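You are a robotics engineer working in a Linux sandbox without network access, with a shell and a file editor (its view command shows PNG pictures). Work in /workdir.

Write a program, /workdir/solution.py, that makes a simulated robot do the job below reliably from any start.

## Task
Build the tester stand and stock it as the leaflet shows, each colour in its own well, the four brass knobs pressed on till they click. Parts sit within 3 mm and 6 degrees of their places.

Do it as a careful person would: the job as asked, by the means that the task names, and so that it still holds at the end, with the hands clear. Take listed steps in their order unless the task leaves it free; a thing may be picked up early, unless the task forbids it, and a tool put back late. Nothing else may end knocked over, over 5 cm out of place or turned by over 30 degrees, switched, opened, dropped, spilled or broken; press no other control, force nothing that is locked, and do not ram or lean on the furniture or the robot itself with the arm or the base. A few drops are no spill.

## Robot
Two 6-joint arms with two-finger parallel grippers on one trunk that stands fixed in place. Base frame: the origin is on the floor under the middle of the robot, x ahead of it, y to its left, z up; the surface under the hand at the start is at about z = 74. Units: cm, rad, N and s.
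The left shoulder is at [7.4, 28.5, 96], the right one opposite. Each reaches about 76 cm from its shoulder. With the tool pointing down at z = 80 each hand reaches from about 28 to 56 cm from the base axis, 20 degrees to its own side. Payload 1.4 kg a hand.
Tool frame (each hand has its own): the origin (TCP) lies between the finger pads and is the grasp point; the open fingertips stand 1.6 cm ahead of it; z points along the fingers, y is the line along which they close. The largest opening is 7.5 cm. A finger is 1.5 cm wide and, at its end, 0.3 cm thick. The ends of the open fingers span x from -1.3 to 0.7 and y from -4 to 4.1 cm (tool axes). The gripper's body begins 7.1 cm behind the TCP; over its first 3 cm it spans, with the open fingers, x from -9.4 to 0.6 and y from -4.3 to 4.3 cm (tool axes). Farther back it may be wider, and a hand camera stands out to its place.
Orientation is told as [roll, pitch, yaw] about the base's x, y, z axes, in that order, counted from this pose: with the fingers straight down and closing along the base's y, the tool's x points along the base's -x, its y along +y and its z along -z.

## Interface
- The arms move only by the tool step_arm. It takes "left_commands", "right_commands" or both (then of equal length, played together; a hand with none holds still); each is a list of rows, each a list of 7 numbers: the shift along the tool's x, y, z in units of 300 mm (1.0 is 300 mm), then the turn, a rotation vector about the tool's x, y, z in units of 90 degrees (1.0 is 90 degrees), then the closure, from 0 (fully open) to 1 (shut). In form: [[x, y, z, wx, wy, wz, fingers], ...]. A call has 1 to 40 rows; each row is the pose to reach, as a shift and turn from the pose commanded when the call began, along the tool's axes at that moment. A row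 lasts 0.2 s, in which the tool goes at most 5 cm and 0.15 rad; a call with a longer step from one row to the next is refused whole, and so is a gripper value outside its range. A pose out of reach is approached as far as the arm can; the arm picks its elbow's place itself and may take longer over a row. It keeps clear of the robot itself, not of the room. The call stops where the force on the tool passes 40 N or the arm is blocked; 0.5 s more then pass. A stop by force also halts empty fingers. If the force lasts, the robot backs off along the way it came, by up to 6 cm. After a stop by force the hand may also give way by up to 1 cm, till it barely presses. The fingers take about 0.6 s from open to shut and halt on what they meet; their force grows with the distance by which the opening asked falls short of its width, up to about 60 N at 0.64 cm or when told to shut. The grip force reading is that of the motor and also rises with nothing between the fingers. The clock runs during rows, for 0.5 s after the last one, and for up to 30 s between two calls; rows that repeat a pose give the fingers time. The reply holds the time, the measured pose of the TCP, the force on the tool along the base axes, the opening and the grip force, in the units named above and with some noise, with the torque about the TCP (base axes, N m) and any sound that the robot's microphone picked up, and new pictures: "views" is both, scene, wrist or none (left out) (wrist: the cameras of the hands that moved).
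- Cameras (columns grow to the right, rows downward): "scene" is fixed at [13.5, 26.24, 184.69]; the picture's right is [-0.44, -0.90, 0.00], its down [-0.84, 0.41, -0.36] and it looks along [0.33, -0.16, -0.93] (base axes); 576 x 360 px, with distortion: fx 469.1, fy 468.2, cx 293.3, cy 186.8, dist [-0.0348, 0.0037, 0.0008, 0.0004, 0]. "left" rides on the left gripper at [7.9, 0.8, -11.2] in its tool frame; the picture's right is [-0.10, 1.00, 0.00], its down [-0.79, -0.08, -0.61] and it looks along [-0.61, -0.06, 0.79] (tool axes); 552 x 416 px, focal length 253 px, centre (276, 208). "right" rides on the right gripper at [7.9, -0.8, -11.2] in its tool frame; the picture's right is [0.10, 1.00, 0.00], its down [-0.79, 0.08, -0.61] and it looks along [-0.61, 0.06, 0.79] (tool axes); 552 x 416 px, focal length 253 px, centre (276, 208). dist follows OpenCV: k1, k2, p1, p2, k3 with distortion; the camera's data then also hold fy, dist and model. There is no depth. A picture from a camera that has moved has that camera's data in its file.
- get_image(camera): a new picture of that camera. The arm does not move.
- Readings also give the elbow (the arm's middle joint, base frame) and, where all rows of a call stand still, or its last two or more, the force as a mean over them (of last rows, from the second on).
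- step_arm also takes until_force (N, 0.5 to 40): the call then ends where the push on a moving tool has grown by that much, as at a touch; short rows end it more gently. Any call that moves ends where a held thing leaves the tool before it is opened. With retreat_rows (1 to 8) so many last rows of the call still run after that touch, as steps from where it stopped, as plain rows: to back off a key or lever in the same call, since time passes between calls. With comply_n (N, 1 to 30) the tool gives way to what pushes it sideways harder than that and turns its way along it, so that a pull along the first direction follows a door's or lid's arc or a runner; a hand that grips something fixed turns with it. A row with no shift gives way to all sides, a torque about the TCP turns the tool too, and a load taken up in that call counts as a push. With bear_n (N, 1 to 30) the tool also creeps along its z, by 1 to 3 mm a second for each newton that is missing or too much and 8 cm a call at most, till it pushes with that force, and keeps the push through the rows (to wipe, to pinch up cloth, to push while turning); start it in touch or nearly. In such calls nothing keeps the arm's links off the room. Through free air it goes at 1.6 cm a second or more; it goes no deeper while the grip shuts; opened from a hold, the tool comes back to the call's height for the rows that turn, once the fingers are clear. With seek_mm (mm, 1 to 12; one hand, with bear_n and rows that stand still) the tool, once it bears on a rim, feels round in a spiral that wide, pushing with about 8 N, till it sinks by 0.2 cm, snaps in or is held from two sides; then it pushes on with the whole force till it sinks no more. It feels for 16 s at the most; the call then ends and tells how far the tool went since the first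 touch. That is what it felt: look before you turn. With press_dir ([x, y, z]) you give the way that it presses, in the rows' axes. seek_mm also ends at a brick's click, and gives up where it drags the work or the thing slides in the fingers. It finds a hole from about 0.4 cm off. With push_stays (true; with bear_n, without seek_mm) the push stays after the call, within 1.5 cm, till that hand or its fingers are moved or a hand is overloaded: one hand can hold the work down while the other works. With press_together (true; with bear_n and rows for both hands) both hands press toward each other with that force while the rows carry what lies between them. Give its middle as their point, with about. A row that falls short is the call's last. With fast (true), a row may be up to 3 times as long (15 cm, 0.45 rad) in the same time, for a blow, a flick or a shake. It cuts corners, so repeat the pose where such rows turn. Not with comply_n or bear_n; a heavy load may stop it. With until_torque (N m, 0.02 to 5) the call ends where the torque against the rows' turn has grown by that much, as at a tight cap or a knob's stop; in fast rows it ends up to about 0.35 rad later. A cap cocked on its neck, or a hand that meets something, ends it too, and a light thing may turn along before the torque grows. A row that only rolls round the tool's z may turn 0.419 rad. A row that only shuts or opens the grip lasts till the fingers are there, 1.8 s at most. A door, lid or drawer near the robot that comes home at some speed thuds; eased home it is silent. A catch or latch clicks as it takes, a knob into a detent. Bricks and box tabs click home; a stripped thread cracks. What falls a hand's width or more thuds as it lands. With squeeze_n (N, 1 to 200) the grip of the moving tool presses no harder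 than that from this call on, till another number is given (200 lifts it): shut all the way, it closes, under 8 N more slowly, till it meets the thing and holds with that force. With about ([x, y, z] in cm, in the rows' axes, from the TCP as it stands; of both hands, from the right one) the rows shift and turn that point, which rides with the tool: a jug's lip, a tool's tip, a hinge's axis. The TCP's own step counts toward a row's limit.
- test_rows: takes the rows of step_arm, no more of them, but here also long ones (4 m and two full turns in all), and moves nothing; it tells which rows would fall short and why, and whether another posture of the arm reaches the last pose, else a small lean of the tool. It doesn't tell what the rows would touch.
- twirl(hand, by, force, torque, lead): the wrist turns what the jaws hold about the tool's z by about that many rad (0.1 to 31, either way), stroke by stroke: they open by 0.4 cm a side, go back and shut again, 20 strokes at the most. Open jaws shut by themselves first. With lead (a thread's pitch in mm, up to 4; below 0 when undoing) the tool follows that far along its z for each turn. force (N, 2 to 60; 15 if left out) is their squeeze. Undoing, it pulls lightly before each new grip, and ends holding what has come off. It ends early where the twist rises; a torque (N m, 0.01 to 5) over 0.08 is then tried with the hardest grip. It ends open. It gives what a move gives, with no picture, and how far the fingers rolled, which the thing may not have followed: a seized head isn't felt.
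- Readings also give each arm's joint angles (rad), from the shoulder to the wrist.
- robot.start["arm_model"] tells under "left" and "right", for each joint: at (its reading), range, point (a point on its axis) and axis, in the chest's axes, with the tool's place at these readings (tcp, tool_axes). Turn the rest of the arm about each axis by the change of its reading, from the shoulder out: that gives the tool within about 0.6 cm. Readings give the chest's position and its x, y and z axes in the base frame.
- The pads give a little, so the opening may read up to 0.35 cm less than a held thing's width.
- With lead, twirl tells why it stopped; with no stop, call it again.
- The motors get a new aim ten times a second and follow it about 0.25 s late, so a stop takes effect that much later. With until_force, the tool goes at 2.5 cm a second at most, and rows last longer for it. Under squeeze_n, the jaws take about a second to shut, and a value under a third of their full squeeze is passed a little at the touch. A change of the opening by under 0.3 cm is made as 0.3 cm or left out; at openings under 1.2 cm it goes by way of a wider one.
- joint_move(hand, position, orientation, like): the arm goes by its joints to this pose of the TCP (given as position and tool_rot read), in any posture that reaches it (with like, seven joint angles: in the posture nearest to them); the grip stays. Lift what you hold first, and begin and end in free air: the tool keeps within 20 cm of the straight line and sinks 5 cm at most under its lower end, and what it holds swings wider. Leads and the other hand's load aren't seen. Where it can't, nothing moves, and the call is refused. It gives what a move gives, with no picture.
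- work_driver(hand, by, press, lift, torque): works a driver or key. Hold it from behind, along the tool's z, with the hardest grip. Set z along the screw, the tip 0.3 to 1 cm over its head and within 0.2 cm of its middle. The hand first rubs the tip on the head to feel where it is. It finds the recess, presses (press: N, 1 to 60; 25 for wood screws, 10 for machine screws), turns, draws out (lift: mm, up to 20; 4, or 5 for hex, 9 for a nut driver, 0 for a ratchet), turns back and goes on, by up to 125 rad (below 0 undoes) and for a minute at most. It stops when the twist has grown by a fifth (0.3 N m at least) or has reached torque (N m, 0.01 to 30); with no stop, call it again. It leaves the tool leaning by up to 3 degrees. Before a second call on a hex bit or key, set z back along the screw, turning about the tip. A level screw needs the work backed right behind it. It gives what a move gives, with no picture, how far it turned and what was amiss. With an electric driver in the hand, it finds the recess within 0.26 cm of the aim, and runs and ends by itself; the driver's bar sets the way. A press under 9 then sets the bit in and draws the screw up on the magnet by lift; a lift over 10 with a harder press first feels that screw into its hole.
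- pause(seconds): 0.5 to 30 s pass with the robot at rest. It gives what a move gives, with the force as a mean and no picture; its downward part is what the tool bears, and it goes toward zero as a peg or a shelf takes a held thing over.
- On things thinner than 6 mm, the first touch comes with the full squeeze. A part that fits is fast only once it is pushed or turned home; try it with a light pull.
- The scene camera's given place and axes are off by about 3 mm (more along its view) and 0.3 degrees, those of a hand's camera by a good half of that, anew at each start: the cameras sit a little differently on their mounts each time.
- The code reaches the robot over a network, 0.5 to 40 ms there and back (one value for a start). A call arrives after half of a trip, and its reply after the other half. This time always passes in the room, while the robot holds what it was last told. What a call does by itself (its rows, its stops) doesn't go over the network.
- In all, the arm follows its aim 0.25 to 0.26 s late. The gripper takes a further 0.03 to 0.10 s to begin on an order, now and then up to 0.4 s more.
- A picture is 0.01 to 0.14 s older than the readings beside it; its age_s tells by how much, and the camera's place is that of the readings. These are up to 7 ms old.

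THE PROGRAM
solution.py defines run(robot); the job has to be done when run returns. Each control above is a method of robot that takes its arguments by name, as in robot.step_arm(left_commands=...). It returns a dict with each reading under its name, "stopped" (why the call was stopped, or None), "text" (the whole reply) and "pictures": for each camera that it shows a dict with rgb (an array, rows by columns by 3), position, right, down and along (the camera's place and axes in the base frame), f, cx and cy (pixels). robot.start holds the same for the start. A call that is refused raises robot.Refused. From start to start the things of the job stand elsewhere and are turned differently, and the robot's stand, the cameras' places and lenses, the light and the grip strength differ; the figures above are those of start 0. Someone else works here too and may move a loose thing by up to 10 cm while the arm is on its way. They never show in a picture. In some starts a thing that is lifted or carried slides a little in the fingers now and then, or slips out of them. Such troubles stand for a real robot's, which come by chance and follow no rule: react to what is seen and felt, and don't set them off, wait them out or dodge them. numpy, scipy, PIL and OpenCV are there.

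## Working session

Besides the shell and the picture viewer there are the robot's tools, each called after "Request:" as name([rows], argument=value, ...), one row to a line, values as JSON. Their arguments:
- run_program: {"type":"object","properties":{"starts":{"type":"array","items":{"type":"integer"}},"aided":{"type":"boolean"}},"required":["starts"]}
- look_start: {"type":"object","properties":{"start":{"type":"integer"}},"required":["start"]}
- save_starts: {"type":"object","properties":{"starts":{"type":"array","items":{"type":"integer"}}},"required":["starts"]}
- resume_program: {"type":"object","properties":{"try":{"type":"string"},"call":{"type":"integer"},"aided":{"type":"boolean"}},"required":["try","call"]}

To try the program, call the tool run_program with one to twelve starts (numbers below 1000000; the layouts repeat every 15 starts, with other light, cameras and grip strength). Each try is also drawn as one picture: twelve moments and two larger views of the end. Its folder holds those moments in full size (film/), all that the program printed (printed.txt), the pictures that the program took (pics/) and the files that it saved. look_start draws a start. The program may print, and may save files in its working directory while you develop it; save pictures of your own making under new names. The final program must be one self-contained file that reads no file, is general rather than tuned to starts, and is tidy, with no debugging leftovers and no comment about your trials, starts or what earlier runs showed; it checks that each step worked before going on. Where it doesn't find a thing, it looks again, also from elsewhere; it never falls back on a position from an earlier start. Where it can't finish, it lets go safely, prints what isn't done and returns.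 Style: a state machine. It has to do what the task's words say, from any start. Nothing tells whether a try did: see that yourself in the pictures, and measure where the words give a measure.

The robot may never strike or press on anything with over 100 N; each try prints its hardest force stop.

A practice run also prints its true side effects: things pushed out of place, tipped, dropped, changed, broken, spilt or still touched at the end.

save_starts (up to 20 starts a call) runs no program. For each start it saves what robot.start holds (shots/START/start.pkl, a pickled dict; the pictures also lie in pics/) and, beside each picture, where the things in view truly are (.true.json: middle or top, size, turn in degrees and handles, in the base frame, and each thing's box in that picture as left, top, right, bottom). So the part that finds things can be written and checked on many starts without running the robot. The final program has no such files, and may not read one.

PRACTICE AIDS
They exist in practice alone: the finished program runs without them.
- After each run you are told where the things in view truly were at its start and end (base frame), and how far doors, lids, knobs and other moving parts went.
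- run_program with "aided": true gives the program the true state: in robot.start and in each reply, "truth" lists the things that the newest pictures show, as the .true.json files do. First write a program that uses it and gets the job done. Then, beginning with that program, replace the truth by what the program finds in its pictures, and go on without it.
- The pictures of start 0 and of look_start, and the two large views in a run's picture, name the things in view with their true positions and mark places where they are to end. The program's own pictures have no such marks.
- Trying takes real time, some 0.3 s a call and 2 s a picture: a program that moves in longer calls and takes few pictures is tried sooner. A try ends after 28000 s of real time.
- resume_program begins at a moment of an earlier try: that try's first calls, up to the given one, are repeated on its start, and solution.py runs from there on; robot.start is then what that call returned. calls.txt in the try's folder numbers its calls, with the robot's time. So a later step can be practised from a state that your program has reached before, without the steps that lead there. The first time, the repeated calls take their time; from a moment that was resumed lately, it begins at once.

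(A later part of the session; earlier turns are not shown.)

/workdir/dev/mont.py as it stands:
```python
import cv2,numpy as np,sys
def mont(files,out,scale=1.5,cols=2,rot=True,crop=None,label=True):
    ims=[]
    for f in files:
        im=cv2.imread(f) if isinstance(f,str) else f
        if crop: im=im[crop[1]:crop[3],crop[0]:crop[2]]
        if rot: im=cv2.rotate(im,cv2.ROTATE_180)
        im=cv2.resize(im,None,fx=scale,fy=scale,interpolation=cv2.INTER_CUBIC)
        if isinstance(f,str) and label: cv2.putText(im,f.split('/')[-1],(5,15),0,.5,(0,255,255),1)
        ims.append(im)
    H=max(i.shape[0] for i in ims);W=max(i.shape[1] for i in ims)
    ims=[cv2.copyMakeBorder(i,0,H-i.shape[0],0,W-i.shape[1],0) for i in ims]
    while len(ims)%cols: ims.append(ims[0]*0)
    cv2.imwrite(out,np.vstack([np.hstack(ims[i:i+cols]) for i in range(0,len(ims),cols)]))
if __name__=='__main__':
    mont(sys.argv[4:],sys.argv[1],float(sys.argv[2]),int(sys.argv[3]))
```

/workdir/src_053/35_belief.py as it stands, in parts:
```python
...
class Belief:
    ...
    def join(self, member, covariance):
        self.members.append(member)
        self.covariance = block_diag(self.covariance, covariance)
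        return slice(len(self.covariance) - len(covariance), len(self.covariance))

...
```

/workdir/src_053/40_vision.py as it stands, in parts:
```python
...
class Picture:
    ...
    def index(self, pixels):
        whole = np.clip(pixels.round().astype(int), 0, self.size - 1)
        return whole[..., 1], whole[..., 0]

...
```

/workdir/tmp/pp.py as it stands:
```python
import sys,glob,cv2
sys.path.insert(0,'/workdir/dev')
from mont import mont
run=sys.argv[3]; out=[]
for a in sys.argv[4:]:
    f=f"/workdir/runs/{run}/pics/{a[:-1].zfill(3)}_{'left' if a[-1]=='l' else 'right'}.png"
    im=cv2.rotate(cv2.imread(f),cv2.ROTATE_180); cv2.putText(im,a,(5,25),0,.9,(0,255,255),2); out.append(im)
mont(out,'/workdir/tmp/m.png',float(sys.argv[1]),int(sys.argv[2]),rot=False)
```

View /workdir/tmp/m.png

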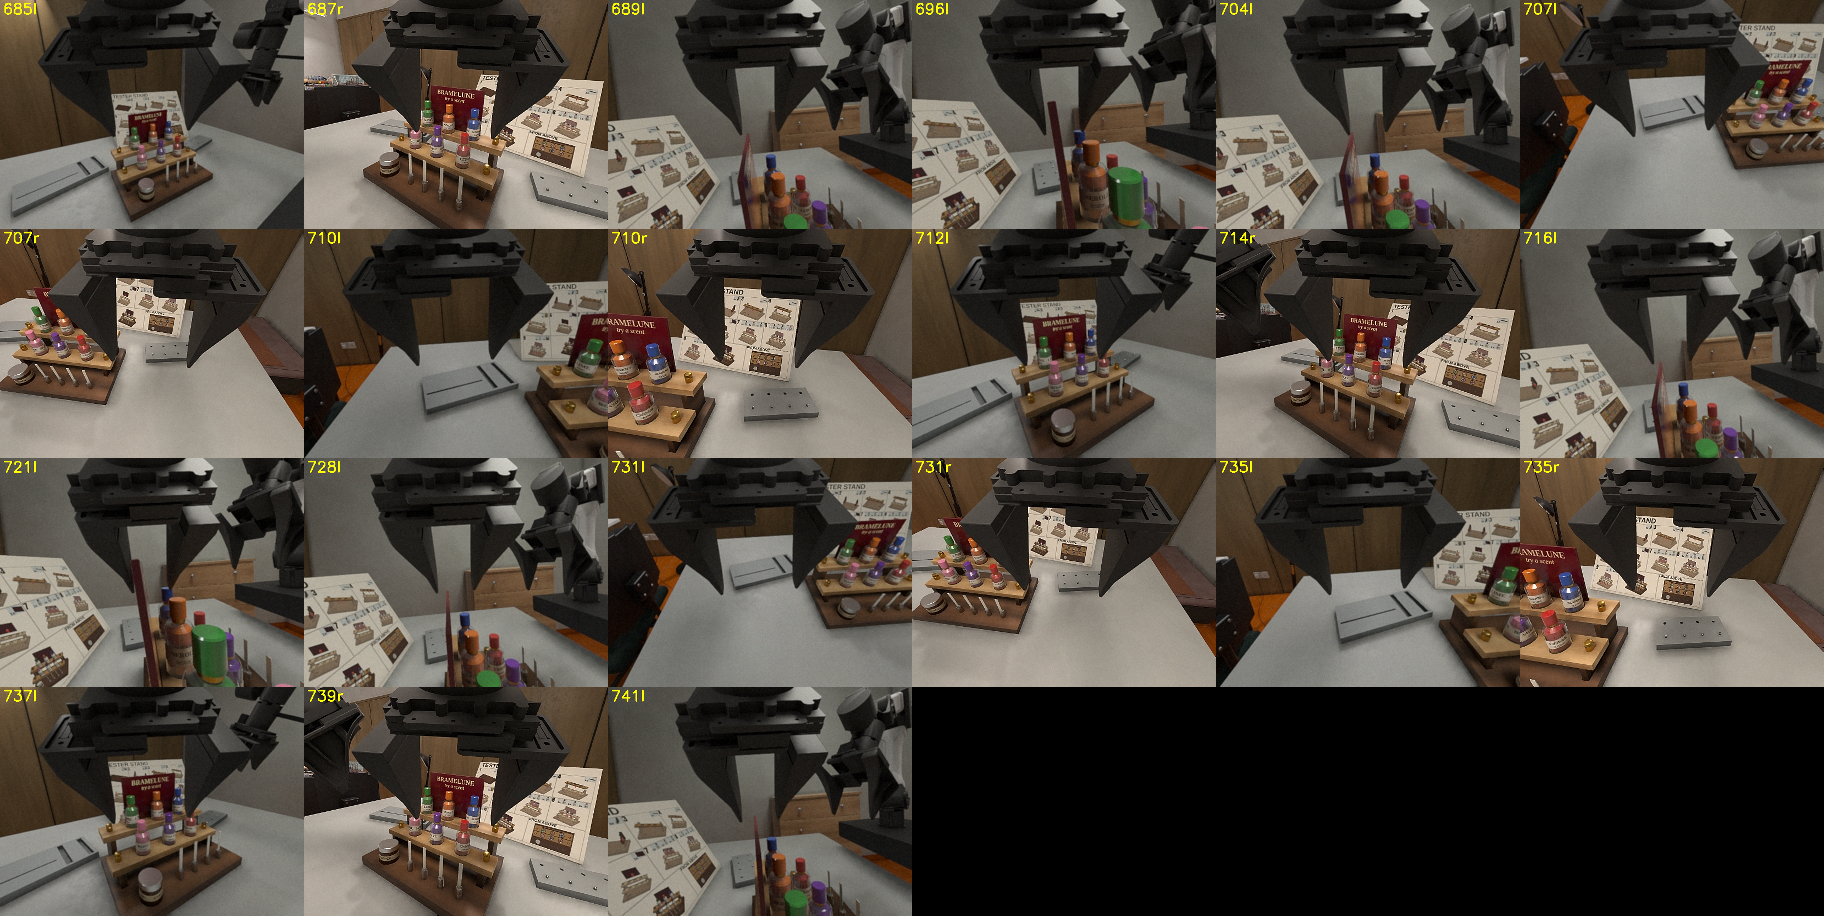

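```bash
cd /workdir && python3 - <<'E' > tmp/seg.txt
import glob,collections
for s,pat in ((135,'rrrrllrrr'),(143,'rrrrrrr')):
    F=collections.defaultdict(list)
    for f in glob.glob(f'/workdir/runs/053_start{s}/pics/*.png'):
        n,c=f.split('/')[-1][:-4].split('_'); F[int(n)].append(c[0])
    I=sorted(F.items()); q=''.join('B' if len(v)>1 else v[0] for n,v in I); i=q.index(pat,20)
    print(f'053_start{s}',' '.join(f'{n}{v[0] if len(v)==1 else "r"}' for n,v in I[i-1:i+len(pat)+2]))
E
cat tmp/seg.txt; python3 tmp/pp.py 0.55 6 $(sed -n 1p tmp/seg.txt); cp tmp/m.png tmp/e1.png; python3 tmp/pp.py 0.55 6 $(sed -n 2p tmp/seg.txt); cp tmp/m.png tmp/e2.png
```

```text
053_start135 588r 590r 593r 597r 604r 607l 609l 611r 614r 617r 620r 627r
053_start143 483r 485r 488r 492r 499r 501r 504r 507r 511r 515r
```

View /workdir/tmp/e1.png

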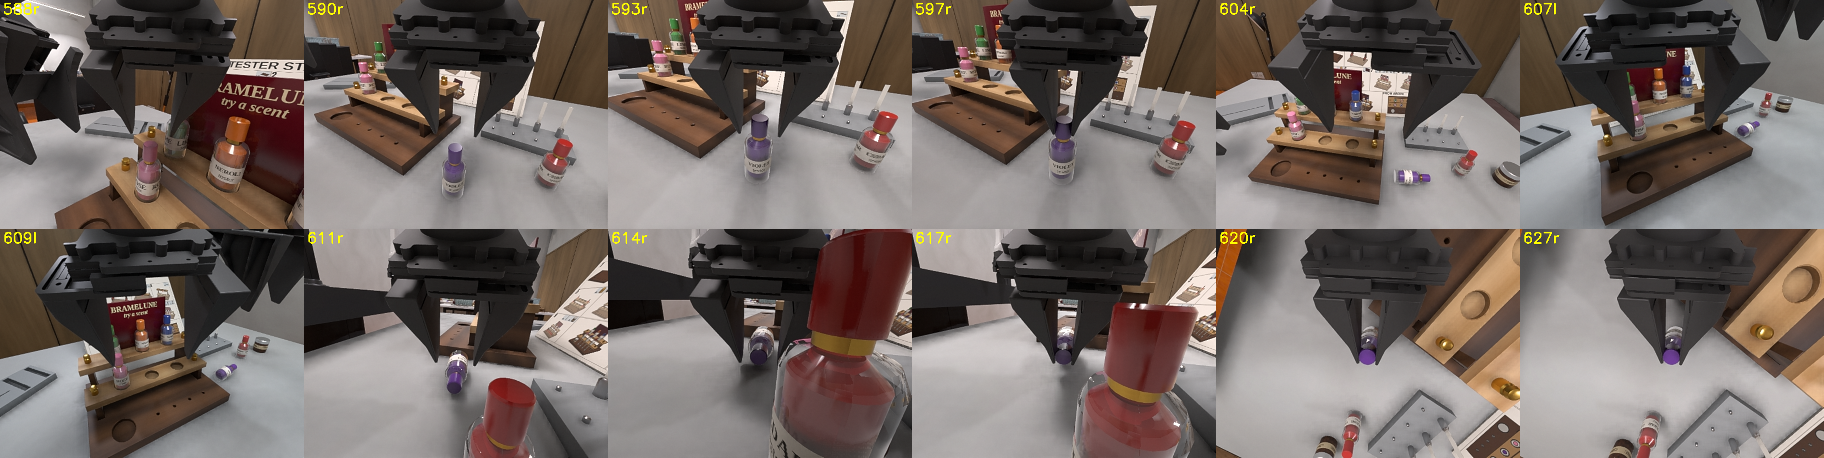

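View /workdir/tmp/e2.png

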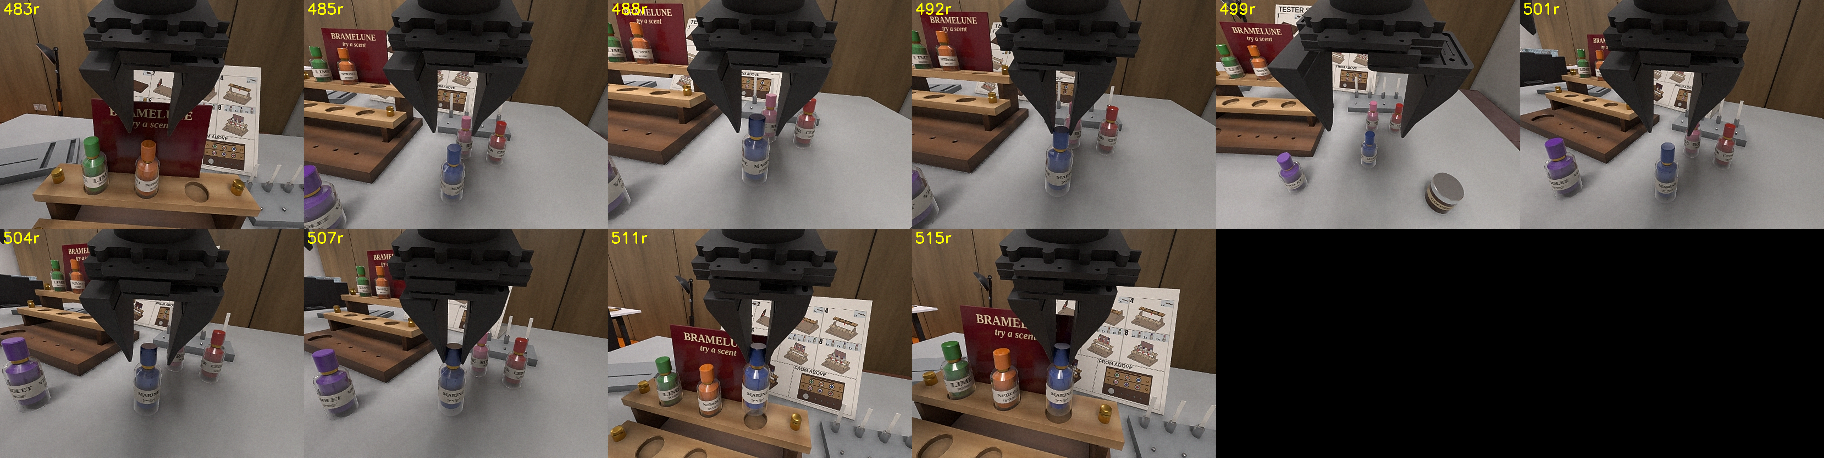

